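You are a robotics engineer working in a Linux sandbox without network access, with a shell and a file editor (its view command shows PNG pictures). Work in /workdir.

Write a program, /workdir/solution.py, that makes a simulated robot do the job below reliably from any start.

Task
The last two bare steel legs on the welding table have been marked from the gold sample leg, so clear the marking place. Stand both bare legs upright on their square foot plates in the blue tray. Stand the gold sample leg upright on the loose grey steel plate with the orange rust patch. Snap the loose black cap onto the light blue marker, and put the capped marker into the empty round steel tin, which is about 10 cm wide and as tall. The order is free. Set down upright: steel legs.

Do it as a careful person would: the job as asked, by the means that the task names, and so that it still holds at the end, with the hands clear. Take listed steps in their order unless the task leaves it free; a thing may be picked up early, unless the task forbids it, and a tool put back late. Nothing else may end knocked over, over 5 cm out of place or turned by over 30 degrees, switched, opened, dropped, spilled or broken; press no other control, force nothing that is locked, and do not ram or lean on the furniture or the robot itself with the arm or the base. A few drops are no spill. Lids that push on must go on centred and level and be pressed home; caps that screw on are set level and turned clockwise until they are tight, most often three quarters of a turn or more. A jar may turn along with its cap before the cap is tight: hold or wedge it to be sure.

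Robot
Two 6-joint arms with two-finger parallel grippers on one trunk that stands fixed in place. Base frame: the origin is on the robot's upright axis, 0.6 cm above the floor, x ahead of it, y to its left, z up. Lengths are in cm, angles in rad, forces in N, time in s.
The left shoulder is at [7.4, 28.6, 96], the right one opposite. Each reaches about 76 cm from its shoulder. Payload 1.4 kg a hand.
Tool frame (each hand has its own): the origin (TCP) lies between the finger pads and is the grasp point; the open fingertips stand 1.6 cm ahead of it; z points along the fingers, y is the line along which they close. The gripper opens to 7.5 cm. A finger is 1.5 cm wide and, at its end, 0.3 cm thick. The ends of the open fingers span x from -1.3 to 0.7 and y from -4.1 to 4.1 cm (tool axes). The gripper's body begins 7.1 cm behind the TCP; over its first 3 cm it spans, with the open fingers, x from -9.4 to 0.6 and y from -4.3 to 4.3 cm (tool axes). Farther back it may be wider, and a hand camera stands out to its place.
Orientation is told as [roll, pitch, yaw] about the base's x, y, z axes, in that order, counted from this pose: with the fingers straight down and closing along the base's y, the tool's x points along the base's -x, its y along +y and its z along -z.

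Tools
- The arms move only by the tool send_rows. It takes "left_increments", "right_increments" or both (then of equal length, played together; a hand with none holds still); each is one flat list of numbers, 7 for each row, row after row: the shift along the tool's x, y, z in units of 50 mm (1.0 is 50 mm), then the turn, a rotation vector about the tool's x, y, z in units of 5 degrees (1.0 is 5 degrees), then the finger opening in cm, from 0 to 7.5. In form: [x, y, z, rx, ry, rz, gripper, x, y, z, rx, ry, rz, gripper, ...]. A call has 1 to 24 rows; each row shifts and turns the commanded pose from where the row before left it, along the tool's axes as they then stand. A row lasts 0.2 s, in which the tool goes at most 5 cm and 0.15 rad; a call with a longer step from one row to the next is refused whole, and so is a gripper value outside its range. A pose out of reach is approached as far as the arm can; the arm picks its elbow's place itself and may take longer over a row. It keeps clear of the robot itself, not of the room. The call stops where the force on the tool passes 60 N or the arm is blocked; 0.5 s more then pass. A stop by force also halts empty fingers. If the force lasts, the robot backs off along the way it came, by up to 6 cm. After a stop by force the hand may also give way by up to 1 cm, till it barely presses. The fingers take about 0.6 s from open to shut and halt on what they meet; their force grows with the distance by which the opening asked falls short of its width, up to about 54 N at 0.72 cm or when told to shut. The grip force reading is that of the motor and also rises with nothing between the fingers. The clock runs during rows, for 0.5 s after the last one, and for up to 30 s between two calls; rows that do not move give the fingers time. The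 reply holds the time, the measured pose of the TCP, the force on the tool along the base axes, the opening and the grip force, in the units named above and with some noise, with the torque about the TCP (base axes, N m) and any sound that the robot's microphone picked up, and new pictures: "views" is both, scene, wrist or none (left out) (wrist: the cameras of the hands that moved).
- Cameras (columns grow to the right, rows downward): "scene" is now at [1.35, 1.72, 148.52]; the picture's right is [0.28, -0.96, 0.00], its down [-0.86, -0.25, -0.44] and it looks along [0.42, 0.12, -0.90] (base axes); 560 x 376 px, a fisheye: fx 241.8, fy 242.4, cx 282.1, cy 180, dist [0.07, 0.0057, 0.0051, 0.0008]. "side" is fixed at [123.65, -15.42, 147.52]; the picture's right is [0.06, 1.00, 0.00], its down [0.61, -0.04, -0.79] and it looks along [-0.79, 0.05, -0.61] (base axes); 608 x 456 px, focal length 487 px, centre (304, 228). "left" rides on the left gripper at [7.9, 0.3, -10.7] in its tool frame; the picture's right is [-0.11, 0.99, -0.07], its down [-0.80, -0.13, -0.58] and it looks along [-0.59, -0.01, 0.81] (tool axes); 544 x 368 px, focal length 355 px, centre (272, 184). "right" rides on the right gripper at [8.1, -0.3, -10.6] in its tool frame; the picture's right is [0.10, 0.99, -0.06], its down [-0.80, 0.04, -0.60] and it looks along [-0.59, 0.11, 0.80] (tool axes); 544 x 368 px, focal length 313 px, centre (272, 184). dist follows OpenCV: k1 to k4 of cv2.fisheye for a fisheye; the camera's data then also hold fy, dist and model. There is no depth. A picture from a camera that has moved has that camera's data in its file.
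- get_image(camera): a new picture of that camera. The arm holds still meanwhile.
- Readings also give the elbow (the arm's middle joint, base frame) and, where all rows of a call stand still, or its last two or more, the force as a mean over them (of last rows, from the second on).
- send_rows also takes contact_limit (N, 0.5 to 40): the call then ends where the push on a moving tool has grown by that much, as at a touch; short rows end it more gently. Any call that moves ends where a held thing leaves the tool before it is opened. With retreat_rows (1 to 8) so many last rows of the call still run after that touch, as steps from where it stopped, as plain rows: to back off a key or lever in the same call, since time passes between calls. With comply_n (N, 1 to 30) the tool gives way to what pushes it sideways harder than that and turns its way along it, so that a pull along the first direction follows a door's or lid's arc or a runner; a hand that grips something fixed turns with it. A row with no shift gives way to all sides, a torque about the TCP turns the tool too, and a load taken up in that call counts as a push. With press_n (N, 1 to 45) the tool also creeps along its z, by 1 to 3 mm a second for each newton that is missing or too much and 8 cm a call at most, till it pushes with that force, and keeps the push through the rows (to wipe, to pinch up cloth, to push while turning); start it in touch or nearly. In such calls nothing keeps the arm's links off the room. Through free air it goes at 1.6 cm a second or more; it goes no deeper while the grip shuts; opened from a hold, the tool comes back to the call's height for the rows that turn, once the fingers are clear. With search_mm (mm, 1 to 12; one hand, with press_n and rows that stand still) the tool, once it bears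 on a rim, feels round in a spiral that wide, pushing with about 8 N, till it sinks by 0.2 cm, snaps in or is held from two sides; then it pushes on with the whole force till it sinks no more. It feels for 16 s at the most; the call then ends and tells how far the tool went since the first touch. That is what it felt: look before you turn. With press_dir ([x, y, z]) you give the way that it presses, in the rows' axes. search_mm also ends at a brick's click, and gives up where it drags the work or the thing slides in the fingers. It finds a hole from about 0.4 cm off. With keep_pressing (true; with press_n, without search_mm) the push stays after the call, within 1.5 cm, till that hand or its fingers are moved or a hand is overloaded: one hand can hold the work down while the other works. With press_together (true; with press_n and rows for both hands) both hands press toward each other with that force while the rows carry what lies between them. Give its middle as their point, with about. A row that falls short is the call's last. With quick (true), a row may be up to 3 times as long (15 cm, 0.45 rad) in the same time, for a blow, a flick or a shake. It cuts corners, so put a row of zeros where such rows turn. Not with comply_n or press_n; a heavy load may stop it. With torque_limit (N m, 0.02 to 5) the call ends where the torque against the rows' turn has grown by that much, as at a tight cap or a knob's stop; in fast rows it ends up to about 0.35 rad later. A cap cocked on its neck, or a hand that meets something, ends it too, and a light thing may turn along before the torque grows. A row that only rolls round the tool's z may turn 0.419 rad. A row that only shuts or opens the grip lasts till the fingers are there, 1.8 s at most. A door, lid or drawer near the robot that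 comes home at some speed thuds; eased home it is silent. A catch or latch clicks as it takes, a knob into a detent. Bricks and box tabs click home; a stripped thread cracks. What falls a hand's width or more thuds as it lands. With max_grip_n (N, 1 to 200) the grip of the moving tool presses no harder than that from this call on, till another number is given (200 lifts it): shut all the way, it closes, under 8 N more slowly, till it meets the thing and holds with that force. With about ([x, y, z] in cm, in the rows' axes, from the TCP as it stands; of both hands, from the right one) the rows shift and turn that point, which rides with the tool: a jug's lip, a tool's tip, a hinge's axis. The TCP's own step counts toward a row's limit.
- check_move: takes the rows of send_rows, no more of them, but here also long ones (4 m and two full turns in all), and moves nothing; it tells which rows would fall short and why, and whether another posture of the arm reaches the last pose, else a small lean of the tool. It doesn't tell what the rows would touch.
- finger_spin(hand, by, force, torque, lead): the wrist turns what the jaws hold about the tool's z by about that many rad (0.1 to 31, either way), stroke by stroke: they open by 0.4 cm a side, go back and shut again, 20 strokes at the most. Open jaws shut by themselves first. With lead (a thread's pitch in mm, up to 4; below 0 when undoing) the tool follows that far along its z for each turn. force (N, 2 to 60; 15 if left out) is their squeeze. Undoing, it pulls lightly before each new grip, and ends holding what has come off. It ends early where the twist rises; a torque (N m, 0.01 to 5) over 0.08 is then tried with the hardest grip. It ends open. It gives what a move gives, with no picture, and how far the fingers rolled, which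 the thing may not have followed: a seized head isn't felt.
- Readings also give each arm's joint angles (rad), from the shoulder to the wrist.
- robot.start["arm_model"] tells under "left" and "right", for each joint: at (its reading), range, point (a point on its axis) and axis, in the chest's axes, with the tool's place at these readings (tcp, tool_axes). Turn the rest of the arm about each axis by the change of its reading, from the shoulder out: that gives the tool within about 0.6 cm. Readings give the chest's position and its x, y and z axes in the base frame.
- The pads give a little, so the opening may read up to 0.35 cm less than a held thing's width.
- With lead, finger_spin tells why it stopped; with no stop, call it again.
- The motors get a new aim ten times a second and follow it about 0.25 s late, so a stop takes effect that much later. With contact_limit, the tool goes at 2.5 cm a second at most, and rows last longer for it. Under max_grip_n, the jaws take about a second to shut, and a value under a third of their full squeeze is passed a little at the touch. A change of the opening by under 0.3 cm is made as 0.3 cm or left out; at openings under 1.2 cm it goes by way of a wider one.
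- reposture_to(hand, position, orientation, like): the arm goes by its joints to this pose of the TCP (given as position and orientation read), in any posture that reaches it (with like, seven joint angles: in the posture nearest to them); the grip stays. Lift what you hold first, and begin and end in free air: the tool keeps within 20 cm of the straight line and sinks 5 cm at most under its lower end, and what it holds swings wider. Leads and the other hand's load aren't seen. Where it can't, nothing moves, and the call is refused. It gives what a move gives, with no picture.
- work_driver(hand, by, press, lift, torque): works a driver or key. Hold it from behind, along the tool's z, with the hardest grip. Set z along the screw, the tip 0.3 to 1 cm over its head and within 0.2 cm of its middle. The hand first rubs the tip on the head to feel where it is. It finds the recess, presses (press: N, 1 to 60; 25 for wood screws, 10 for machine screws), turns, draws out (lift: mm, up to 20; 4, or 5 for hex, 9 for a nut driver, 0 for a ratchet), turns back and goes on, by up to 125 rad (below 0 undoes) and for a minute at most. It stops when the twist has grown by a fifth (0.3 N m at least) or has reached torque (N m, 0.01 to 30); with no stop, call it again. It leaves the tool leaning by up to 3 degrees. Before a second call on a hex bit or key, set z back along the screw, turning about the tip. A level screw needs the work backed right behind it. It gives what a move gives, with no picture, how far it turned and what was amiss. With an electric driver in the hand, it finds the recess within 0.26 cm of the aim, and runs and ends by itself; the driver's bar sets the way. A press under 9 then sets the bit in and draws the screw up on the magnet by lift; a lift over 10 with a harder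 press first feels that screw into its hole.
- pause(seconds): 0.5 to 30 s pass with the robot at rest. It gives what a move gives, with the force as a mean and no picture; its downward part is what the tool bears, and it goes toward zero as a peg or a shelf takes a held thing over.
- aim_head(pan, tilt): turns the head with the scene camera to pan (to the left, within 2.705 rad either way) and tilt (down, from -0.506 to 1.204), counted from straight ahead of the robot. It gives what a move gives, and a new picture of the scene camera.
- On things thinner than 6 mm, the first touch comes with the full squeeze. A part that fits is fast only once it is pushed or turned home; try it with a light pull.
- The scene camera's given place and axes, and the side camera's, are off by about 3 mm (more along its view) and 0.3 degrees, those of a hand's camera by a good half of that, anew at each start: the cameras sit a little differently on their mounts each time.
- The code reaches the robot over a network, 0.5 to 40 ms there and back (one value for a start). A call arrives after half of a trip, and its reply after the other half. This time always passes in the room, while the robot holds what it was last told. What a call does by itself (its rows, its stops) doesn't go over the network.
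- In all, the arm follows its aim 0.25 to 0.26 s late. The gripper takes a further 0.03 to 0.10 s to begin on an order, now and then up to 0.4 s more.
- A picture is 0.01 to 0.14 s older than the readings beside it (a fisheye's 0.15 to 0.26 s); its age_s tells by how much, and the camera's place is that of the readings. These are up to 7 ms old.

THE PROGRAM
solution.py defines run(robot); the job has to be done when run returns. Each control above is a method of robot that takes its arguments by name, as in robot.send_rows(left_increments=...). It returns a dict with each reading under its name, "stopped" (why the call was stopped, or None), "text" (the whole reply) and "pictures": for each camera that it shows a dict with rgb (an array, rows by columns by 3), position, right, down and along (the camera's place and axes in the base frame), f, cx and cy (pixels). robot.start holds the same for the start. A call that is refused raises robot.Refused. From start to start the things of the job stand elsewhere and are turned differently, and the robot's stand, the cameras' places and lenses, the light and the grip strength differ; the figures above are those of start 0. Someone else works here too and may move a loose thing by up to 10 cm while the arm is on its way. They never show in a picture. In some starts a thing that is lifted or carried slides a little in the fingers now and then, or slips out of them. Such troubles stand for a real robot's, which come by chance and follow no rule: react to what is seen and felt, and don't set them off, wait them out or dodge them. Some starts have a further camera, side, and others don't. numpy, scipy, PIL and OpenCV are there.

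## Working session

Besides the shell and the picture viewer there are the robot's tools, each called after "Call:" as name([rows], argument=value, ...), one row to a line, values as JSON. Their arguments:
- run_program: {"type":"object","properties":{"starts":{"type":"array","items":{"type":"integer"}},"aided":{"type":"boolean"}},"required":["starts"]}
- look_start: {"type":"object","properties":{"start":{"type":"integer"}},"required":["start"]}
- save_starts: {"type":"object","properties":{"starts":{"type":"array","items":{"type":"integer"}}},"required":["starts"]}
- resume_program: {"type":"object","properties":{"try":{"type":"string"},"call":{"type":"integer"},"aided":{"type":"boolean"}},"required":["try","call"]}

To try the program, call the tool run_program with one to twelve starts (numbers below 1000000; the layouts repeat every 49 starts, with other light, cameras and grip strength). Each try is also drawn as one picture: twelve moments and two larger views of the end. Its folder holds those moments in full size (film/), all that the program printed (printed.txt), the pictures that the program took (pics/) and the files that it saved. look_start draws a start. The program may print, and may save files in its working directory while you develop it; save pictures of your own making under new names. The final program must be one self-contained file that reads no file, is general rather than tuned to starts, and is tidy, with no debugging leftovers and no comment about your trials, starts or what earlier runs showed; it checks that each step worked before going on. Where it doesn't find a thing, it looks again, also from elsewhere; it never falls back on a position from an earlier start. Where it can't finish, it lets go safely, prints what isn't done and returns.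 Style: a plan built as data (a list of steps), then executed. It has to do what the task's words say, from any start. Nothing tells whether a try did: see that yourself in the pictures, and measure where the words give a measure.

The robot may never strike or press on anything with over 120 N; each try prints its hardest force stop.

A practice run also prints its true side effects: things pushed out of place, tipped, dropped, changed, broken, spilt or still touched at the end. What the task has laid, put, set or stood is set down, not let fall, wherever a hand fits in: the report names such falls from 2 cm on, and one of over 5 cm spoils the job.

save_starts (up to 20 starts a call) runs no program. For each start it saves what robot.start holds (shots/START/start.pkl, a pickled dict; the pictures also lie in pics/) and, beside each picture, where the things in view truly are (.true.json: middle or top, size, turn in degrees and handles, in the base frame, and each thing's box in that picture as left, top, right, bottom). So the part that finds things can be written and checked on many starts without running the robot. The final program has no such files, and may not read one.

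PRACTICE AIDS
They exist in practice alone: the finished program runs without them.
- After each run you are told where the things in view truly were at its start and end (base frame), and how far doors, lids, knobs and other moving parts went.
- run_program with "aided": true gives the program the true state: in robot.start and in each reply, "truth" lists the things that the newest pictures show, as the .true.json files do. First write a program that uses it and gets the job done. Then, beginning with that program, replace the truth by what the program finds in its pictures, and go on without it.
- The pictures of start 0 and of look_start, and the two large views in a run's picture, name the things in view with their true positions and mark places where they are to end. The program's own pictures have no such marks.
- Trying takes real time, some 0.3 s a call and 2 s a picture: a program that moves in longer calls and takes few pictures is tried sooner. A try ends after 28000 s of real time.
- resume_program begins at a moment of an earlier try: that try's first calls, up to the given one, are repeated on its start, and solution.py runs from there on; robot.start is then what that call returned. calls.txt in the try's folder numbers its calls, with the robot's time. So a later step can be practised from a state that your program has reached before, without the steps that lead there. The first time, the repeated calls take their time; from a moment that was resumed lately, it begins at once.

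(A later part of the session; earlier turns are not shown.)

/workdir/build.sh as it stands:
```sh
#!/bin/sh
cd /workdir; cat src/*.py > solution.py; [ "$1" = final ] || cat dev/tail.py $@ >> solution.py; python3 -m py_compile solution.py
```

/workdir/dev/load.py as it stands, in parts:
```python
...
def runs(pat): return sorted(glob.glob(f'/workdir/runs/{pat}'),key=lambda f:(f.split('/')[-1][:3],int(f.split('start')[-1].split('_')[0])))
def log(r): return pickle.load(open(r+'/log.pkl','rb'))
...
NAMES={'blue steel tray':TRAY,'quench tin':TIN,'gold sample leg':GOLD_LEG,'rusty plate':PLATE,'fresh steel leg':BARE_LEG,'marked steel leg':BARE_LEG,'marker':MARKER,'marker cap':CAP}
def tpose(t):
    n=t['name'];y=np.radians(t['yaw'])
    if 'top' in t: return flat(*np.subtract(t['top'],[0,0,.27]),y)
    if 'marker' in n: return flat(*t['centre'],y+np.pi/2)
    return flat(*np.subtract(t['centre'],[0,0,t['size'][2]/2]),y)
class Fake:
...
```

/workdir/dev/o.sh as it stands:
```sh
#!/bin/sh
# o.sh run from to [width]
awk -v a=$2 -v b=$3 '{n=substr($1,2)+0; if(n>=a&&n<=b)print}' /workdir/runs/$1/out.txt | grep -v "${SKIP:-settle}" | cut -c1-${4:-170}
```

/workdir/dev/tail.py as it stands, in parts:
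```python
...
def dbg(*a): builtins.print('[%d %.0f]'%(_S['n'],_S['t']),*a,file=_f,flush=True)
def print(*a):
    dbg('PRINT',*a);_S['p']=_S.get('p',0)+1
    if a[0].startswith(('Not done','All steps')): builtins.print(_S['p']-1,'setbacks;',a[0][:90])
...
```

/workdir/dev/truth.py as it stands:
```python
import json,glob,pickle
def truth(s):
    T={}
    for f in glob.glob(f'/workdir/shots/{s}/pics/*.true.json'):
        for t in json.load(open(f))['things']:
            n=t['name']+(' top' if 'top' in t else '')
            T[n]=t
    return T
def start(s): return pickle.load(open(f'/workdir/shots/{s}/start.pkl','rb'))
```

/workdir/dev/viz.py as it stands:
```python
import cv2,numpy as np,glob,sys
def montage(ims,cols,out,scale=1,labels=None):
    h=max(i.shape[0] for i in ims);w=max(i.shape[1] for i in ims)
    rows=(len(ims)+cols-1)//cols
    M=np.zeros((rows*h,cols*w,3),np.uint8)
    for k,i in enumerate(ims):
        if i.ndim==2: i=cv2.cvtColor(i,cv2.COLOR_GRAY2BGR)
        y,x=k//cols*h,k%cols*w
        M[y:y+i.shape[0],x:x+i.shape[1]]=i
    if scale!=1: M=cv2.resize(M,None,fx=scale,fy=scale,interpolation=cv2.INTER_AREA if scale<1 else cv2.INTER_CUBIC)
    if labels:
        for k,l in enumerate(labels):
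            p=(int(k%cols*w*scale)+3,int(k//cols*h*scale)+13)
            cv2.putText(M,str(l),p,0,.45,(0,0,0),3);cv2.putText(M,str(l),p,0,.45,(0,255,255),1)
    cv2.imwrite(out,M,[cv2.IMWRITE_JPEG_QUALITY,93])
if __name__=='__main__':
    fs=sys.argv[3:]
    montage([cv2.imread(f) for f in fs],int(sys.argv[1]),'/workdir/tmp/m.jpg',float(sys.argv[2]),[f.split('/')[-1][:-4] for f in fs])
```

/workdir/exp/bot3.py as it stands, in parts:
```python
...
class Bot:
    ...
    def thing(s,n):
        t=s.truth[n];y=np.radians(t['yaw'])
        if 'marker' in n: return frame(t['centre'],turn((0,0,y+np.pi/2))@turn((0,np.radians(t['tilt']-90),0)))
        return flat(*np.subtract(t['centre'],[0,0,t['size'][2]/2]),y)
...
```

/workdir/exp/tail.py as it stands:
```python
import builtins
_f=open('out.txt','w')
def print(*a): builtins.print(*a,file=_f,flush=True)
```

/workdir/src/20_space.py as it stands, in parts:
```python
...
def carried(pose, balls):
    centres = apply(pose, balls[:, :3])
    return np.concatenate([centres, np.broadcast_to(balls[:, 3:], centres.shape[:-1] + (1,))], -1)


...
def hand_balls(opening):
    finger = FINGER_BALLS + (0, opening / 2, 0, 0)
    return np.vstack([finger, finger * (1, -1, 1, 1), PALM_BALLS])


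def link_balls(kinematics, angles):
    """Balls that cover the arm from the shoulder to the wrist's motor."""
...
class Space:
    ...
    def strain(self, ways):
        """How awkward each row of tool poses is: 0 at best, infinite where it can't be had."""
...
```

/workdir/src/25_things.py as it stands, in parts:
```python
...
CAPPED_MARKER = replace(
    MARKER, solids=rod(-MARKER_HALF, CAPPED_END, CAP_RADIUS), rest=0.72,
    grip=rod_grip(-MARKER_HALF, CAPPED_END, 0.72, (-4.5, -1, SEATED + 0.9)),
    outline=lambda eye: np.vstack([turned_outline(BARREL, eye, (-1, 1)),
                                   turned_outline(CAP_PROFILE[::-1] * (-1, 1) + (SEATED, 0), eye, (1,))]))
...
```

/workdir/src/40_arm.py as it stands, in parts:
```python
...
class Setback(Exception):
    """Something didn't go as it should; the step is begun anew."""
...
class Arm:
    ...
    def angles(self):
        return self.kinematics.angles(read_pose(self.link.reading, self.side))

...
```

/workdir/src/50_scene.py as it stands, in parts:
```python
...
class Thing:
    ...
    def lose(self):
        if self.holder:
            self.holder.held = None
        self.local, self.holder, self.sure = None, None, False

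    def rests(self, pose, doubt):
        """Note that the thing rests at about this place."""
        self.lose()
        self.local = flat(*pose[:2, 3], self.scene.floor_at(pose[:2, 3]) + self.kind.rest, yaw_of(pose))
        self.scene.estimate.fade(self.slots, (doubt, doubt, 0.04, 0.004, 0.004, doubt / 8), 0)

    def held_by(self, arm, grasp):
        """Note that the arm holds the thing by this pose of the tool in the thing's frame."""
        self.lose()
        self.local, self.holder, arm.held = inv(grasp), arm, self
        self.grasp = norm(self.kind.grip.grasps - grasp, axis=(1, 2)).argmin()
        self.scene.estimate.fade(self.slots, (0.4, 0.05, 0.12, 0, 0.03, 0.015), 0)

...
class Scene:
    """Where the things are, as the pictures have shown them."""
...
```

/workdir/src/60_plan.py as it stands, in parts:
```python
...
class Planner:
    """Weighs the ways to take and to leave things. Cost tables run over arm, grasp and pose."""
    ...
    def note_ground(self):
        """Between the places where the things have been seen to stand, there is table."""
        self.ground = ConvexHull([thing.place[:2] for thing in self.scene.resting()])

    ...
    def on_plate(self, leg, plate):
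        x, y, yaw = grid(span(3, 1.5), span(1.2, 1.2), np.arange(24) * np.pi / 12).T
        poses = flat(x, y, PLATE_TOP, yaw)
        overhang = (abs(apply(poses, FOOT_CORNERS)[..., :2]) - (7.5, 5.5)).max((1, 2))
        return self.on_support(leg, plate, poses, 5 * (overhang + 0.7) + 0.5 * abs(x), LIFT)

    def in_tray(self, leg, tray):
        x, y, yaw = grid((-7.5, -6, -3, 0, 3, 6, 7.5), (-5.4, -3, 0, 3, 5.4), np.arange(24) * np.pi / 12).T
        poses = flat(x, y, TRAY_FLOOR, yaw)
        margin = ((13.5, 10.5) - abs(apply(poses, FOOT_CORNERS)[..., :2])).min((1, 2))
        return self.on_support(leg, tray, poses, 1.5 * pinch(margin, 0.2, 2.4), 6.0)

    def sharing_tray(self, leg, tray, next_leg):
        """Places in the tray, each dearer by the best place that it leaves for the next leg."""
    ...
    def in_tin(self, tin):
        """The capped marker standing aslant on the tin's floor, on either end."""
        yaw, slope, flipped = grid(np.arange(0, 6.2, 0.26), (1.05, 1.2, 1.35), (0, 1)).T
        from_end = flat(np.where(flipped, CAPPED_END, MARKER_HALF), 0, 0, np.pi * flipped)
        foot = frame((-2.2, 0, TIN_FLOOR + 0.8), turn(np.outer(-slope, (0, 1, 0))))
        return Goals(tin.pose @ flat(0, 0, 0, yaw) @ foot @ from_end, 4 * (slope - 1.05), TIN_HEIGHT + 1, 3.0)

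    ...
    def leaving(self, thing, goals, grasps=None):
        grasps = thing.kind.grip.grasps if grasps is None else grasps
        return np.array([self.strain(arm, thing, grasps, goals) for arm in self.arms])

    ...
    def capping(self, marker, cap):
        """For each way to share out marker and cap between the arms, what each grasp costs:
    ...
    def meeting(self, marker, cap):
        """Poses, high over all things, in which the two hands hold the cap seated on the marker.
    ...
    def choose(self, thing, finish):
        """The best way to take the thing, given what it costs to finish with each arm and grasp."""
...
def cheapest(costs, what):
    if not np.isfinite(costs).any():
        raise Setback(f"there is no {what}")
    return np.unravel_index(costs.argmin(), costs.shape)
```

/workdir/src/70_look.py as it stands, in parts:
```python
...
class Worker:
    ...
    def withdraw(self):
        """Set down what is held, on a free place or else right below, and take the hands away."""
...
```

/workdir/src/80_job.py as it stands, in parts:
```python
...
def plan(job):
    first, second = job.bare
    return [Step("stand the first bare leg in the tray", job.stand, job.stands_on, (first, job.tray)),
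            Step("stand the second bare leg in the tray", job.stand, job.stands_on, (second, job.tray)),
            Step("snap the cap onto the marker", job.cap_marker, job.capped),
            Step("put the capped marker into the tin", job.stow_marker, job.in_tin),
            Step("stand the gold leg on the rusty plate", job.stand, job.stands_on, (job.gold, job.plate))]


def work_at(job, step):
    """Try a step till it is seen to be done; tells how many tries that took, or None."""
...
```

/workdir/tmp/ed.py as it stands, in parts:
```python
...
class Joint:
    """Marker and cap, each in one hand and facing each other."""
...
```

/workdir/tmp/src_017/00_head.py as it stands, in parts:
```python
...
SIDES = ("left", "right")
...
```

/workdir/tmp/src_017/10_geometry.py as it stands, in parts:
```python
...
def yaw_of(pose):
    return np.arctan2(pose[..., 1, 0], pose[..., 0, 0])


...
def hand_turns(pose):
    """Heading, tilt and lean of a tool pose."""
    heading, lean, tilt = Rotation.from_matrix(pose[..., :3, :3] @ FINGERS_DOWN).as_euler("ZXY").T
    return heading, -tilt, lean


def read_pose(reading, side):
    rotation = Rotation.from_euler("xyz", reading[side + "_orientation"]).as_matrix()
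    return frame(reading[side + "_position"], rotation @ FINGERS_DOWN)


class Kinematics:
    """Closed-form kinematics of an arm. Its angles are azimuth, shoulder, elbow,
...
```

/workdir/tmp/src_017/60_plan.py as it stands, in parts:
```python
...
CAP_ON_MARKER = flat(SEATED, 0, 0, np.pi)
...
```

```bash
cd /workdir && export OPENBLAS_NUM_THREADS=1; cat > dev/t_plan.py <<'E'
exec(open('/workdir/dev/load.py').read())
from multiprocessing import Pool
def layout(s):
    f='/workdir/tmp/lay%d.pkl'%s
    if os.path.exists(f): return pickle.load(open(f,'rb'))
    T={t['name']:tpose(t) for t in truth(s).values() if t['name'] in NAMES}
    for r in runs('0*'):
        if int(r.split('start')[-1].split('_')[0])%49==s and os.path.exists(r+'/log.pkl') and len(T)<8:
            for n,k,x in log(r):
                for t in x.get('truth') or []:
                    if t['name'] in NAMES: T.setdefault(t['name'],tpose(t))
    pickle.dump(T,open(f,'wb'));return T
def setup(s):
    T=layout(s)
    sc=Scene(Fake(start(s)),NAMES);sc.estimate.mean[0]=T['quench tin'][2,3]-72
    for n,t in sc.things.items(): t.rests(T[n],.1);t.sure=True
    pl=Planner(sc);pl.note_ground();return sc,pl
def one(s):
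    sc,pl=setup(s);o='%2d'%s;t0=time.time()
    tray,tin,gold,plate,fresh,marked,marker,cap=sc.things.values()
    def do(c,G):
        k=pl.strain(c.arm,c.thing,c.grasp[None],G)[0];i,=cheapest(k,'place');c.thing.rests(G.poses[i],.1);return k[i]
    def move(t,G):
        o=''
        for i in range(3):
            c=pl.choose(t,pl.leaving(t,G).min(-1,initial=np.inf))
            if c.cost==np.inf: return o+' FAIL'
            o+=' %s%.1f'%(c.arm.side[0],c.cost);do(c,c.stop or G)
            if not c.stop: return o
        return o+' LOOP'
    def pair():
        o=''
        for i in range(5):
            W=[list(map(pl.choose,(marker,cap),t)) for t in pl.capping(marker,cap)]
            w=min(W,key=lambda w:sum(c.cost for c in w))
            if sum(c.cost for c in w)==np.inf: return o+' FAIL %s'%np.array([c.cost for w in W for c in w])
            R=[c for c in w if c.stop]
            if not R: break
            do(R[0],R[0].stop);o+=' %s:%s%.1f'%(R[0].thing.name[-3:],R[0].arm.side[0],R[0].cost)
        for c in w: c.thing.held_by(c.arm,c.grasp);o+=' %s%.1f t%.1f'%(c.arm.side[0],c.cost,hand_turns(c.grasp)[1])
        a,b=pl.meeting(marker,cap);o+=' %s'%(a@marker.local)[:3,3].round()
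        g={marker.holder:inv(marker.local),cap.holder:CAP_ON_MARKER@inv(cap.local)};cap.lose();marker.kind=CAPPED_MARKER;G=pl.in_tin(tin)
        k=min(g,key=lambda a:pl.strain(a,marker,g[a][None],G).min());marker.held_by(k,g[k])
        return o+' tin'+move(marker,G)
    for f in (lambda:move(fresh,pl.sharing_tray(fresh,tray,marked)),lambda:move(marked,pl.in_tray(marked,tray)),pair,lambda:(marker.lose(),cap.lose(),move(gold,pl.on_plate(gold,plate)))[2]):
        try: o+=' |'+f()
        except Setback as e: o+=' | FAIL '+str(e)[12:]
    return o+' %ds'%(time.time()-t0)
if __name__=='__main__':
    for o in Pool(2).imap(one,[int(a) for a in sys.argv[1:]] or range(49)): print(o,flush=True)
E
python3 dev/t_plan.py
```

```text
 0 | r0.7 | l0.5 | r0.1 t0.6 l0.3 t0.4 [ 28.  -6. 103.] tin l0.8 | r2.4 3s
 1 | r0.7 | l0.6 | cap:r3.3 l0.7 t0.2 r0.1 t0.6 [28. 12. 97.] tin l1.8 | r3.5 r0.0 17s
 2 | r0.6 | l2.3 | l1.8 t0.4 r2.8 t0.2 [28. -6. 98.] tin l0.9 | r0.3 3s
 3 | r0.8 | l1.3 | l0.3 t0.6 r0.8 t0.4 [ 28. -12.  99.] tin l0.7 | r0.7 2s
 4 | r0.8 | l1.0 | l0.2 t0.6 r1.6 t0.2 [ 28. -12. 105.] tin l0.8 | r0.3 2s
 5 | l1.1 | l0.6 | l0.1 t0.6 r2.4 t0.6 [ 28.   0. 104.] tin l0.7 | r3.8 r0.1 4s
 6 | r7.0 r3.8 | l2.6 | l0.3 t0.6 r0.1 t0.6 [ 28.  12. 103.] tin l0.7 | r0.4 2s
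 7 | r1.1 | l0.9 | r0.1 t0.6 l0.1 t0.6 [ 28.   0. 104.] tin l0.6 | r0.6 2s
 8 | r1.1 | l1.0 | l0.1 t0.6 r0.6 t0.4 [28. -6. 97.] tin l0.7 | r3.7 r-0.0 5s
 9 | l0.9 | l0.6 | l0.1 t0.6 r2.0 t0.2 [ 28. -12.  98.] tin l0.9 | r0.6 2s
10 | r3.6 l0.8 | l1.0 | l0.1 t0.6 r0.3 t0.4 [ 28.  12. 103.] tin l0.7 | r3.8 r0.1 6s
11 | r0.2 | r0.9 | ker:r3.9 l0.5 t0.7 r1.0 t0.4 [ 28. -12.  98.] tin r0.8 | r0.3 14s
12 | l0.9 | l0.6 | l0.2 t0.6 r1.6 t0.2 [ 28. -12.  98.] tin l0.7 | r3.7 r-0.0 5s
13 | l0.9 | l0.8 | cap:l6.3 l0.2 t0.4 r0.2 t0.7 [ 28.   6. 105.] tin l0.9 | r3.7 r0.3 14s
14 | l0.9 | l0.9 | l0.2 t0.4 r2.2 t0.2 [ 28.  -6. 104.] tin l0.9 | r0.9 2s
15 | r0.7 | l0.4 | cap:l3.4 r0.4 t0.4 l0.1 t0.6 [ 28. -12. 105.] tin l0.6 | r3.8 r0.2 15s
16 | r0.7 | l0.7 | l0.1 t0.6 r0.8 t0.4 [ 28. -12.  97.] tin l0.7 | r0.4 3s
17 | r0.9 | r3.0 | l0.4 t0.6 r1.2 t0.4 [28. -6. 98.] tin l0.7 | r0.3 2s
18 | r1.2 | l1.0 | cap:l4.3 l0.7 t0.2 r0.1 t0.6 [ 28.  12. 103.] tin r0.8 | r1.9 9s
19 | r0.7 | l0.5 | cap:r7.4 l0.1 t0.6 r0.1 t0.6 [ 28.  12. 103.] tin l0.7 | r3.5 r0.1 14s
20 | r0.6 | l0.2 | l0.4 t0.4 r2.3 t0.2 [ 28. -12. 104.] tin l0.9 | r15.8 3s
21 | r0.5 | l0.3 | cap:r4.0 l1.9 t0.1 r0.1 t0.6 [ 28.  12. 103.] tin r1.0 | r0.3 16s
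22 | r1.1 | l0.5 | l0.1 t0.6 r0.9 t0.4 [28. -6. 98.] tin l0.7 | r0.5 2s
23 | r0.7 | l0.3 | l0.2 t0.4 r2.0 t0.2 [ 28. -12.  98.] tin l0.9 | r3.8 r0.2 4s
24 | r1.0 | l0.5 | l0.4 t0.4 r2.1 t0.2 [ 28. -12.  98.] tin l0.9 | r4.1 r0.1 5s
25 | r1.0 | l0.5 | cap:r3.3 l1.7 t0.2 r0.1 t0.6 [ 28.  12. 104.] tin l1.8 | r0.4 13s
26 | l0.7 | l0.4 | l2.1 t0.4 r2.3 t0.2 [ 28.  -6. 104.] tin l1.2 | r4.0 r-0.0 5s
27 | r0.2 | r0.9 | FAIL [ inf 0.16 6.02  inf] | r3.9 13s
28 | l1.1 | l0.8 | l0.6 t0.4 r0.1 t0.6 [ 28.  12. 103.] tin l0.9 | r12.7 r0.3 4s
29 | r0.7 | l0.7 | l0.5 t0.6 r0.3 t0.4 [ 28.  12. 103.] tin l0.7 | r3.6 r0.1 5s
30 | r0.7 | l0.6 | l0.1 t0.6 r1.8 t0.4 [ 28.   0. 104.] tin l0.7 | r4.2 r0.2 4s
31 | r0.7 | l0.9 | l0.1 t0.6 r0.3 t0.4 [ 28. -12.  98.] tin l0.7 | r1.7 3s
32 | r0.5 | l0.3 | cap:l6.2 l0.2 t0.4 r0.2 t0.6 [ 28.   0. 104.] tin l0.9 | r1.1 9s
33 | r4.5 r1.9 | l2.1 | l0.2 t0.6 r0.1 t0.6 [ 28.  12. 103.] tin l0.7 | r3.8 4s
34 | r3.8 r0.8 | l0.9 | l0.4 t0.6 r0.3 t0.4 [ 28.   0. 105.] tin l0.7 | r4.0 r0.2 5s
35 | r0.8 | l0.9 | l0.2 t0.4 r2.1 t0.2 [28. -6. 98.] tin l0.9 | r1.0 2s
36 | r0.6 | l0.9 | l0.7 t0.4 r1.0 t0.4 [ 28.  12. 103.] tin l0.9 | r3.7 r0.0 5s
37 | r0.5 | l0.5 | l0.1 t0.6 r1.0 t0.4 [ 28.   0. 104.] tin l0.7 | r3.8 r0.1 4s
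38 | l0.9 | l1.0 | l0.1 t0.6 r1.5 t0.6 [ 28.  12. 104.] tin l0.7 | r0.2 2s
39 | r0.5 | l1.4 | l0.1 t0.6 r1.3 t0.4 [ 28. -12.  98.] tin l0.7 | r3.4 r0.0 4s
40 | r0.3 | l0.4 | l0.9 t0.4 r2.1 t0.2 [ 28.  -6. 104.] tin l0.9 | r0.4 3s
41 | r0.4 | r1.0 | r1.6 t0.1 l0.3 t0.4 [ 28.  -6. 104.] tin l1.6 | r0.1 7s
42 | r0.5 | l0.5 | l0.1 t0.6 r0.3 t0.4 [ 28. -12.  98.] tin l0.7 | r0.5 3s
43 | r0.2 | r0.7 | r0.1 t0.6 l0.4 t0.4 [28.  6. 98.] tin r0.7 | r4.6 r0.5 4s
44 | r0.7 | l0.4 | l0.4 t0.6 r0.3 t0.4 [ 28. -12.  98.] tin l0.7 | r0.9 3s
45 | r2.8 | l4.4 l1.7 | l0.2 t0.4 r0.7 t0.4 [ 28.  12. 104.] tin l0.9 | r2.9 3s
46 | l0.9 | l0.8 | l0.1 t0.6 r1.3 t0.2 [ 28. -12.  97.] tin l0.7 | r2.2 3s
47 | r1.2 | l0.5 | l0.1 t0.6 r1.5 t0.2 [28. -6. 97.] tin l0.7 | r0.0 3s
48 | r0.9 | l0.6 | l0.2 t0.4 r1.3 t0.2 [ 28.  -6. 103.] tin l0.9 | r3.9 r0.3 4s
```

```bash
cd /workdir && export OPENBLAS_NUM_THREADS=1; cat > tmp/a.py <<'E'
__name__='x'
exec(open('/workdir/dev/t_plan.py').read())
for s in (27,11,43):
    print(s,{k[-9:]:np.r_[v[:2,3],np.degrees(yaw_of(v))].round().astype(int).tolist() for k,v in layout(s).items()})
E
python3 tmp/a.py; python3 dev/viz.py 2 1 shots/27/pics/*scene.png shots/27/pics/*side.png 2>/dev/null || python3 dev/viz.py 1 1.5 shots/27/pics/*scene.png
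cat > dev/x_two.py <<'E'
@experiment
def _(job):
    P=Joint.press;n=[0]
    def press(s):
        n[0]+=1
        if n[0]<4: raise Setback('dry')
        P(s)
    Joint.press=press
    for st in plan(job)[2:4]: dbg('RESULT',st.name,work_at(job,st))
    job.withdraw()
E
./build.sh dev/x_two.py
```

```text
27 {'steel leg': [66, -57, 48], 'teel tray': [27, -77, -82], 'ample leg': [5, -89, -1], 'sty plate': [5, -47, -173], 'marker': [18, -50, -68], 'uench tin': [52, -32, 61], 'arker cap': [26, -43, -86]}
11 {'steel leg': [74, -21, -32], 'teel tray': [55, -50, -136], 'ample leg': [35, -83, -127], 'sty plate': [14, -50, 47], 'marker': [26, -37, -42], 'uench tin': [38, -11, 14], 'arker cap': [29, -24, -52]}
43 {'steel leg': [69, 1, 58], 'teel tray': [60, -47, -123], 'ample leg': [55, -73, -70], 'sty plate': [19, -35, -31], 'marker': [35, -33, -51], 'uench tin': [37, -6, -123], 'arker cap': [36, -20, -43]}
```

View /workdir/tmp/m.jpg

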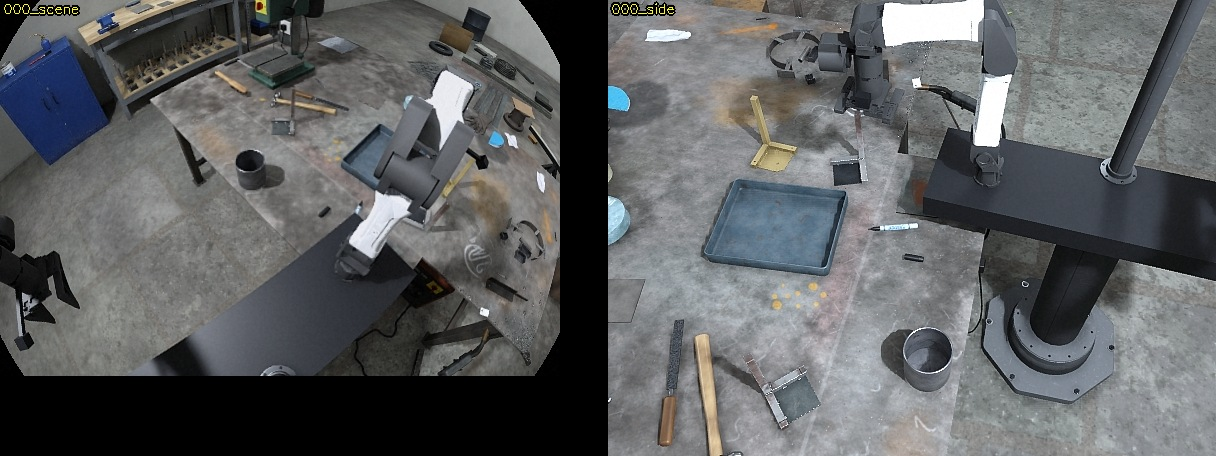

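Call:
run_program(starts=[0,3,9,41], aided=true)

```text
start 0: the program ran to its end; ended at 490 s after 223 calls; force stops 0; side effects: none; picture: runs/020_start0/film.png
truly, at the start (base frame, cm): fresh steel leg middle [57.6, -26.6, 80.3], turned 63.0 degrees; blue steel tray top [60.6, 0.9, 71.7], turned 171.0 degrees; marked steel leg middle [56.8, 22.5, 80.3], turned 179.0 degrees; gold sample leg middle [75.5, -34.0, 80.3], turned -34.0 degrees; rusty plate middle [36.8, -28.0, 71.7], turned 10.0 degrees; marker middle [45.9, -15.1, 72.1], turned -89.0 degrees; quench tin middle [28.2, 14.0, 76.4], turned 45.0 degrees; marker cap middle [37.6, -6.5, 72.1], turned -86.0 degrees; blue steel tray middle [60.6, 0.9, 73.4], turned 171.0 degrees
truly, at the end (base frame, cm): fresh steel leg middle [57.6, -26.6, 80.3], turned 63.0 degrees; blue steel tray top [60.6, 0.9, 71.7], turned 171.0 degrees; marked steel leg middle [56.8, 22.5, 80.3], turned 179.0 degrees; gold sample leg middle [75.5, -34.0, 80.3], turned -34.0 degrees; rusty plate middle [36.8, -28.0, 71.7], turned 10.0 degrees; marker middle [28.4, 13.6, 77.1], turned 139.0 degrees; quench tin middle [28.2, 14.0, 76.4], turned 45.0 degrees
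truly, parts that move: drill switch turns from 0 (shut) to 90 (open) degrees: 0 at the start, 0 to 0 on the way, 0 at the end; drill chuck turns from 0 (shut) to 360 (open) degrees: 0 at the start, 0 to 0 on the way, 0 at the end

start 3: the program ran to its end; ended at 786 s after 345 calls; force stops 0; side effects: none; picture: runs/020_start3/film.png
truly, at the start (base frame, cm): fresh steel leg middle [62.1, -25.8, 81.8], turned 20.0 degrees; blue steel tray top [73.6, -1.8, 73.2], turned 118.0 degrees; marked steel leg middle [54.4, 34.8, 81.8], turned 76.0 degrees; gold sample leg middle [74.1, -32.1, 81.8], turned -108.0 degrees; rusty plate middle [36.1, -17.0, 73.2], turned -42.0 degrees; marker middle [43.4, 0.0, 73.6], turned -75.0 degrees; quench tin middle [27.0, 15.8, 77.9], turned -28.0 degrees; marker cap middle [35.7, 5.5, 73.6], turned -91.0 degrees; tape scrap middle [47.1, -58.8, 73.1], its own corners [[45.4, -57.5, 72.9], [46.5, -60.9, 73.4], [48.8, -60.1, 73.4], [47.7, -56.7, 72.9]], 100% lying open
truly, at the end (base frame, cm): fresh steel leg middle [62.1, -25.8, 81.8], turned 20.0 degrees; blue steel tray top [73.6, -1.8, 73.2], turned 118.0 degrees; marked steel leg middle [54.4, 34.8, 81.8], turned 76.0 degrees; gold sample leg middle [74.1, -32.1, 81.8], turned -108.0 degrees; rusty plate middle [36.1, -17.0, 73.2], turned -42.0 degrees; marker middle [42.7, 14.1, 73.6], turned -175.0 degrees; quench tin middle [27.0, 15.8, 77.9], turned -28.0 degrees
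truly, parts that move: torch trigger slides from 0 (shut) to 5 (open) mm: -0 at the start, -0 to -0 on the way, -0 at the end

start 9: the program ran to its end; ended at 757 s after 314 calls; force stops 0; side effects: none; picture: runs/020_start9/film.png
truly, at the start (base frame, cm): fresh steel leg middle [61.1, -15.2, 81.6], turned -17.0 degrees; blue steel tray top [70.5, 15.6, 72.9], turned 82.0 degrees; marked steel leg middle [53.6, 42.8, 81.6], turned -52.0 degrees; gold sample leg middle [80.0, -16.5, 81.6], turned -76.0 degrees; rusty plate middle [41.1, -10.9, 72.9], turned 164.0 degrees; marker middle [45.3, 8.3, 73.3], turned -73.0 degrees; quench tin middle [25.1, 21.3, 77.7], turned -76.0 degrees; marker cap middle [34.9, 13.7, 73.4], turned -84.0 degrees; tape scrap middle [54.5, -48.6, 72.9], its own corners [[52.7, -47.5, 72.7], [54.2, -50.7, 73.2], [56.4, -49.7, 73.2], [54.8, -46.5, 72.7]], 100% lying open
truly, at the end (base frame, cm): fresh steel leg middle [61.1, -15.2, 81.6], turned -17.0 degrees; blue steel tray top [70.5, 15.6, 72.9], turned 82.0 degrees; marked steel leg middle [53.6, 42.8, 81.6], turned -52.0 degrees; gold sample leg middle [80.0, -16.5, 81.6], turned -76.0 degrees; rusty plate middle [41.1, -10.9, 72.9], turned 164.0 degrees; marker middle [46.0, 19.1, 73.4], turned -64.0 degrees; quench tin middle [25.1, 21.3, 77.7], turned -76.0 degrees
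truly, parts that move: torch trigger slides from 0 (shut) to 5 (open) mm: -0 at the start, -0 to -0 on the way, -0 at the end

start 41: the program ran to its end; ended at 595 s after 356 calls; force stops 0; side effects: none; picture: runs/020_start41/film.png
truly, at the start (base frame, cm): fresh steel leg middle [29.6, -46.0, 80.8], turned 62.0 degrees; blue steel tray top [61.2, -45.6, 72.1], turned 45.0 degrees; marked steel leg middle [73.9, -5.0, 80.8], turned 43.0 degrees; gold sample leg middle [33.0, -60.1, 80.8], turned 135.0 degrees; rusty plate middle [18.2, -35.2, 72.1], turned 113.0 degrees; marker middle [33.9, -30.4, 72.5], turned -118.0 degrees; quench tin middle [45.7, -6.8, 76.9], turned -4.0 degrees; marker cap middle [31.7, -20.1, 72.6], turned -136.0 degrees; blue steel tray middle [61.2, -45.6, 73.9], turned 45.0 degrees
truly, at the end (base frame, cm): fresh steel leg middle [22.9, -50.4, 80.8], turned 56.0 degrees; blue steel tray top [61.2, -45.6, 72.1], turned 45.0 degrees; marked steel leg middle [73.9, -5.0, 80.8], turned 43.0 degrees; gold sample leg middle [33.0, -60.1, 80.8], turned 135.0 degrees; rusty plate middle [18.2, -35.2, 72.1], turned 113.0 degrees; marker middle [19.5, -34.5, 73.1], turned -33.0 degrees; quench tin middle [45.7, -6.8, 76.9], turned -4.0 degrees; marker cap middle [37.7, -20.5, 72.6], turned -135.0 degrees; blue steel tray middle [61.2, -45.6, 73.9], turned 45.0 degrees
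truly, parts that move: torch trigger slides from 0 (shut) to 5 (open) mm: -0 at the start, -0 to -0 on the way, -0 at the end
```

```bash
cd /workdir && for s in 0 3 9 41; do echo == $s; grep "TRUE\|PRINT\|HEARD\|STOP\|RESULT\|> take\|> put\|blue " runs/020_start$s/out.txt | grep -v ": dry\|check\|seek\|locate" | sed 's/  */ /g; s/snap the cap onto the marker//; s/put the capped marker into the tin/STOW/' | cut -c1-120; done
```

```text
== 0
[13 36] > take right marker 
[26 60] PRINT : the fingers missed the marker
[32 73] > take right marker 
[45 98] > take left cap 
[87 180] TRUE line_up 17 [ 9.54 -0.96 0.68] est-true [-0.23 0.97 -0.63] 
[89 185] TRUE insert 1 [ 5.47 -0.83 1.17] est-true [-0.17 0.99 -0.6 ] 
[110 230] TRUE line_up 15 [ 9.19 -0.16 0.1 ] est-true [ 0.16 0.1 -0.1 ] 
[116 255] TRUE insert 5 [5.75 0.12 0.23] est-true [-0.03 0.33 0.01] 
[141 295] TRUE line_up 21 [ 9.46 -0.04 -0.23] est-true [-0.31 0.07 0.05] 
[147 320] TRUE insert 5 [5.64 0.02 0.14] est-true [-0.54 0.15 -0.02] 
[168 356] TRUE line_up 17 [9.57 0.02 0.1 ] est-true [-0.31 -0.05 -0.11] 
[174 381] TRUE insert 5 [ 5.64 -0.03 0.12] est-true [-0.38 0.15 -0.14] 
[183 395] HEARD snap
[188 404] TRUE press 13 [ 5.45 0.05 -0.04] est-true [-0.16 0.15 -0.24] 
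[190 408] RESULT  5
[194 420] > put left tin
[220 474] blue 2.16
[220 474] RESULT STOW 1
== 3
[13 35] > take left marker 
[29 62] > take right cap 
[91 171] TRUE line_up 38 [16.72 -3.19 -6.28] est-true [-0.04 0.04 -0.37] 
[105 238] TRUE insert 13 [12.12 -2.99 -8.1 ] est-true [-0.06 -0.04 -0.41] 
[106 242] PRINT : the marker's nose didn't find into the cap
[147 306] TRUE line_up 38 [15.88 -2.99 -6.63] est-true [-0. 0.07 -0.42] 
[161 372] TRUE insert 13 [11.5 -2.76 -8.63] est-true [-0.06 0.06 -0.29] 
[162 376] PRINT : the marker's nose didn't find into the cap
[203 441] TRUE line_up 38 [15.78 -3.05 -6.81] est-true [ 0.21 0.03 -0.28] 
[217 508] TRUE insert 13 [11.58 -2.94 -8.87] est-true [ 0.03 0.09 -0.12] 
[218 512] PRINT : the marker's nose didn't find into the cap
[260 583] TRUE line_up 38 [13.55 -1.96 0.93] est-true [ 0.27 -0.43 -0.26] 
[274 649] TRUE insert 13 [ 9.07 -4.08 1.1 ] est-true [ 0.11 -0.22 -0.3 ] 
[275 653] PRINT : the marker's nose didn't find into the cap
[310 705] TRUE line_up 32 [13.68 -2.63 0.42] est-true [ 0.17 -0.45 -0.22] 
[310 705] PRINT : the marker isn't seen before the cap
[310 705] RESULT  None
[310 705] PRINT STOW: the marker has no cap on
[310 705] PRINT STOW: the marker has no cap on
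[310 705] PRINT STOW: the marker has no cap on
[310 705] PRINT STOW: the marker has no cap on
[310 705] PRINT STOW: the marker has no cap on
[310 705] RESULT STOW None
[310 705] > put left 
[326 738] > put right 
== 9
[12 34] > take left marker 
[14 40] PRINT : the marker has moved
[18 50] > take left marker 
[34 77] > take right cap 
[97 188] TRUE line_up 38 [20.6 -5.14 -8.84] est-true [ 0.11 -0.04 -0.04] 
[111 255] TRUE insert 13 [ 16.42 -5.43 -11.27] est-true [-0.05 -0.15 -0.04] 
[112 260] PRINT : the marker's nose didn't find into the cap
[153 325] TRUE line_up 38 [19.59 -7.98 -8.02] est-true [-0.04 0. 0.23] 
[167 392] TRUE insert 13 [ 15.52 -8.65 -10.59] est-true [ 0.02 -0.04 0.22] 
[168 396] PRINT : the marker's nose didn't find into the cap
[209 462] TRUE line_up 38 [20.05 -7.43 -7.79] est-true [-0.15 -0.21 0.16] 
[223 529] TRUE insert 13 [ 16.04 -8.54 -10.47] est-true [-0.19 -0.15 0.25] 
[224 534] PRINT : the marker's nose didn't find into the cap
[265 597] TRUE line_up 38 [21.17 -5.05 -8.9 ] est-true [-0.09 -0.27 -0.01] 
[279 664] TRUE insert 13 [ 16.8 -5.29 -11.33] est-true [-0.04 -0.36 0.06] 
[280 668] PRINT : the marker's nose didn't find into the cap
[280 668] RESULT  None
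[280 668] PRINT STOW: the marker has no cap on
[280 668] PRINT STOW: the marker has no cap on
[280 668] PRINT STOW: the marker has no cap on
[280 668] PRINT STOW: the marker has no cap on
[280 668] PRINT STOW: the marker has no cap on
[280 668] RESULT STOW None
[280 668] > put left 
[296 701] > put right 
== 41
[12 30] > take right marker 
[27 59] > take left cap 
[82 144] TRUE line_up 34 [10.01 -1.09 27.27] est-true [ 0.61 -0.46 0.04] 
[82 144] PRINT : the marker isn't seen before the cap
[126 217] TRUE line_up 41 [ 14.56 -12.31 16.72] est-true [ 0.26 -0.29 0.37] 
[140 258] TRUE insert 13 [11.23 -8.12 16.59] est-true [ 0.21 -0.26 0.24] 
[141 260] PRINT : the marker's nose didn't find into the cap
[187 320] TRUE line_up 42 [ 0.97 -16.03 0.82] est-true [ 0.21 -0.47 0.25] 
[199 352] TRUE insert 11 [ -3.28 -11.98 2.03] est-true [ 0.39 -0.44 0.27] 
[245 415] TRUE line_up 41 [ -0.64 -12.55 10.78] est-true [ 0.14 -0.25 0.13] 
[259 442] TRUE insert 13 [ -0.03 -11.62 10.46] est-true [ 0.17 -0.28 0.12] 
[260 447] PRINT : the marker's nose didn't find into the cap
[305 503] TRUE line_up 41 [ 0.72 -19.82 6.12] est-true [ 0.21 -0.38 0.32] 
[319 537] TRUE insert 13 [ -2.45 -17.07 8.24] est-true [ 0.21 -0.32 0.27] 
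[320 538] PRINT : the marker's nose didn't find into the cap
[320 538] RESULT  None
[320 538] PRINT STOW: the marker has no cap on
[320 538] PRINT STOW: the marker has no cap on
[320 538] PRINT STOW: the marker has no cap on
[320 538] PRINT STOW: the marker has no cap on
[320 538] PRINT STOW: the marker has no cap on
[320 538] RESULT STOW None
[320 538] > put left 
[337 562] > put right 
[352 590] HEARD thud
```

```bash
cd /workdir && export OPENBLAS_NUM_THREADS=1; cat > tmp/a.py <<'E'
exec(open('/workdir/dev/load.py').read())
for s in (0,3,9,41):
    L=log('runs/020_start%d'%s)[1:];st=L[0][2];K={x:Kinematics(st,x) for x in SIDES};n=0
    for i,(nm,k,r) in enumerate(L):
        t=[l for l in r.get('text','').split('\n') if 'short' in l or 'reach' in l or 'meet' in l]
        if t and i:
            n+=1
            if n<4:
                P={x:read_pose(r,x) for x in SIDES}
                B=[np.vstack([link_balls(K[x],K[x].angles(P[x])),carried(P[x],hand_balls(1.4))]) for x in SIDES]
                D=norm(B[0][:,None,:3]-B[1][:,:3],axis=-1)-B[0][:,3:]-B[1][:,3];a,b=np.unravel_index(D.argmin(),D.shape)
                print(s,i,list(k),t,'gap %.1f'%D.min(),a,b,[k for k in r if k not in st])
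    print(s,n)
E
python3 tmp/a.py
```

```text
0 0
3 50 ['left_increments'] ['left hand out of reach, approached as far as the arm can: row 8 (row 8: the arm would meet the other arm; short by 0.9 cm and 0.035 rad)'] gap -0.5 22 8 ['left hand out of reach, approached as far as the arm can', "left joints allow a turn about the tool's z of"]
3 329 ['left_increments'] ['left hand out of reach, approached as far as the arm can: row 5 (row 5: joint 1 at its end (1 is at the shoulder); short by 0.5 cm and 0.017 rad)'] gap 47.2 4 4 ['left hand out of reach, approached as far as the arm can', "left joints allow a turn about the tool's z of"]
3 2
9 56 ['left_increments'] ['left hand out of reach, approached as far as the arm can: row 6 (row 6: the arm would meet the other arm; short by 1.4 cm and 0.052 rad)'] gap 0.2 22 8 ['left hand out of reach, approached as far as the arm can', "left joints allow a turn about the tool's z of"]
9 298 ['left_increments'] ['left hand out of reach, approached as far as the arm can: row 21 (row 21: joint 1 at its end (1 is at the shoulder); short by 1.9 cm and 0.052 rad)'] gap 47.6 4 4 ['left hand out of reach, approached as far as the arm can', "left joints allow a turn about the tool's z of"]
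9 299 ['left_increments'] ['left hand out of reach, approached as far as the arm can: row 1 (row 1: joint 1 at its end (1 is at the shoulder); short by 1.9 cm and 0.052 rad)'] gap 47.6 4 4 ['left hand out of reach, approached as far as the arm can', "left joints allow a turn about the tool's z of"]
9 3
41 46 ['right_increments'] ['right hand out of reach, approached as far as the arm can: row 7 (row 7: the arm would meet the other arm; short by 0.9 cm and 0.07 rad)'] gap 0.4 8 28 ['right hand out of reach, approached as far as the arm can', "right joints allow a turn about the tool's z of"]
41 47 ['left_increments'] ['left hand out of reach, approached as far as the arm can: row 1 (row 1: the arm would meet the other arm; short by 2.5 cm and 0.07 rad)'] gap 0.4 8 28 ['left hand out of reach, approached as far as the arm can', "left joints allow a turn about the tool's z of"]
41 48 ['right_increments'] ['right hand out of reach, approached as far as the arm can: row 1 (row 1: the arm would meet the other arm; short by 0.4 cm and 0.0 rad)'] gap 0.4 8 28 ['right hand out of reach, approached as far as the arm can', "right joints allow a turn about the tool's z of"]
41 95
```

```bash
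cd /workdir && export OPENBLAS_NUM_THREADS=1; cat > tmp/a.py <<'E'
exec(open('/workdir/dev/load.py').read())
for r in runs('017*'):
    L=log(r);o=[(i,l[58:][-100:]) for i,(nm,k,x) in enumerate(L) for l in x.get('text','').split('\n') if 'out of reach' in l]
    print(r[-7:],len(o),o[:1])
E
python3 tmp/a.py; dev/o.sh 020_start0 12 27 200; dev/o.sh 020_start0 66 87 230
```

```text
_start0 0 []
_start2 0 []
_start3 9 [(1490, " row 1 (row 1: the arm would meet the robot's body; short by 1.6 cm and 0.035 rad)")]
_start4 0 []
_start5 0 []
_start8 0 []
start10 0 []
start11 0 []
start12 0 []
start13 0 []
start14 0 []
start19 1 [(810, " row 1 (row 1: the arm would meet the robot's body; short by 1.5 cm and 0.017 rad)")]
[13 36] check right z71.3 tray 48% 0.46 e0.0/0 | marker 50% 0.60 e0.2/0 | cap 100% 0.60 e0.1/0 | plate 70% 0.62 e0.2/0
[13 36]     taper 1.5  e0.1/0
[13 36] > take right marker 
[16 43] check right z71.3 tray 66% 0.52 e0.1/0 | marker 100% 0.62 e0.1/0 | first 50% 0.58 e0.1/0 | cap 93% 0.60 e0.1/0
[16 43]     taper 1.3  e0.1/0
[22 52]     right touch 0.8 -> True at [ 40.84 -15.08  73.18] htl [ 0.02  0.55 -0.  ] err [-0.03  0.04  0.04] lift 0.0 gap 4.01
[23 54]     right fingers 0 -> None at [ 40.9  -15.05  73.07] htl [ 0.02  0.54 -0.  ] err [-0.02  0.06  0.03] lift 0.0 gap 0.00
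[25 58]     right fingers 4.0 -> None at [ 40.89 -15.05  73.07] htl [ 0.02  0.54 -0.  ] err [-0.03  0.06  0.03] lift 0.0 gap 4.01
[26 60] PRINT snap the cap onto the marker: the fingers missed the marker
[26 60] > cap_marker
[26 60] > locate marker
[71 162] check scene z71.3 tray 66% 0.62 e0.2/0 | gold 100% 0.61 e0.2/1 | first 98% 0.55 e0.1/0 | second 22% 0.39!! e0.2/0 | tin 100% 0.41!! e0.2/0
[71 162] check scene z71.4 marker 63% 0.59 e0.7/3t113
[72 162] check left z71.4 plate 87% 0.55 e0.1/0
[72 162] check left z71.4 cap 62% 0.42!! e0.2/-31t111
[74 166] check scene z71.4 tray 66% 0.62 e0.2/0 | gold 100% 0.61 e0.2/0 | first 100% 0.54 e0.1/0 | second 20% 0.41!! e0.2/0 | tin 100% 0.41!! e0.2/0
[74 166] check scene z71.4 marker 61% 0.63 e0.8/2t113
[75 166] check left z71.4 plate 87% 0.57 e0.2/0
[75 166] check left z71.4 cap 100% 0.47 e0.2/-32t111
[79 173] check scene z71.4 tray 64% 0.61 e0.2/0 | gold 100% 0.62 e0.2/0 | first 86% 0.53 e0.1/0 | second 18% 0.41!! e0.2/0 | tin 100% 0.41!! e0.2/0
[79 173] check scene z71.4 marker 66% 0.57 e0.7/2t114
[80 173] check left z71.4 plate 87% 0.59 e0.3/0
[80 173] check left z71.4 marker 22% 0.13!! e0.7/2t114 | cap 100% 0.47 e0.2/-32t111
[82 175] check scene z71.4 tray 64% 0.62 e0.2/0 | gold 100% 0.61 e0.2/0 | first 89% 0.53 e0.1/0 | second 17% 0.43 e0.1/0 | tin 100% 0.40!! e0.3/0
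[82 175] check scene z71.4 marker 63% 0.57 e0.7/2t114
[83 175] check left z71.4 plate 87% 0.60 e0.4/0
[83 175] check left z71.4 cap 100% 0.48 e0.2/-32t111
[87 180]     TRUE line_up 17 [ 9.54 -0.96  0.68] est-true [-0.23  0.97 -0.63] 
```

```bash
cd /workdir && cd runs/020_start0 && python3 ../../dev/viz.py 3 .9 v072_left.jpg v075_left.jpg v080_left.jpg v083_left.jpg v082_scene.jpg v106_left.jpg
```

```text
(no output)
```

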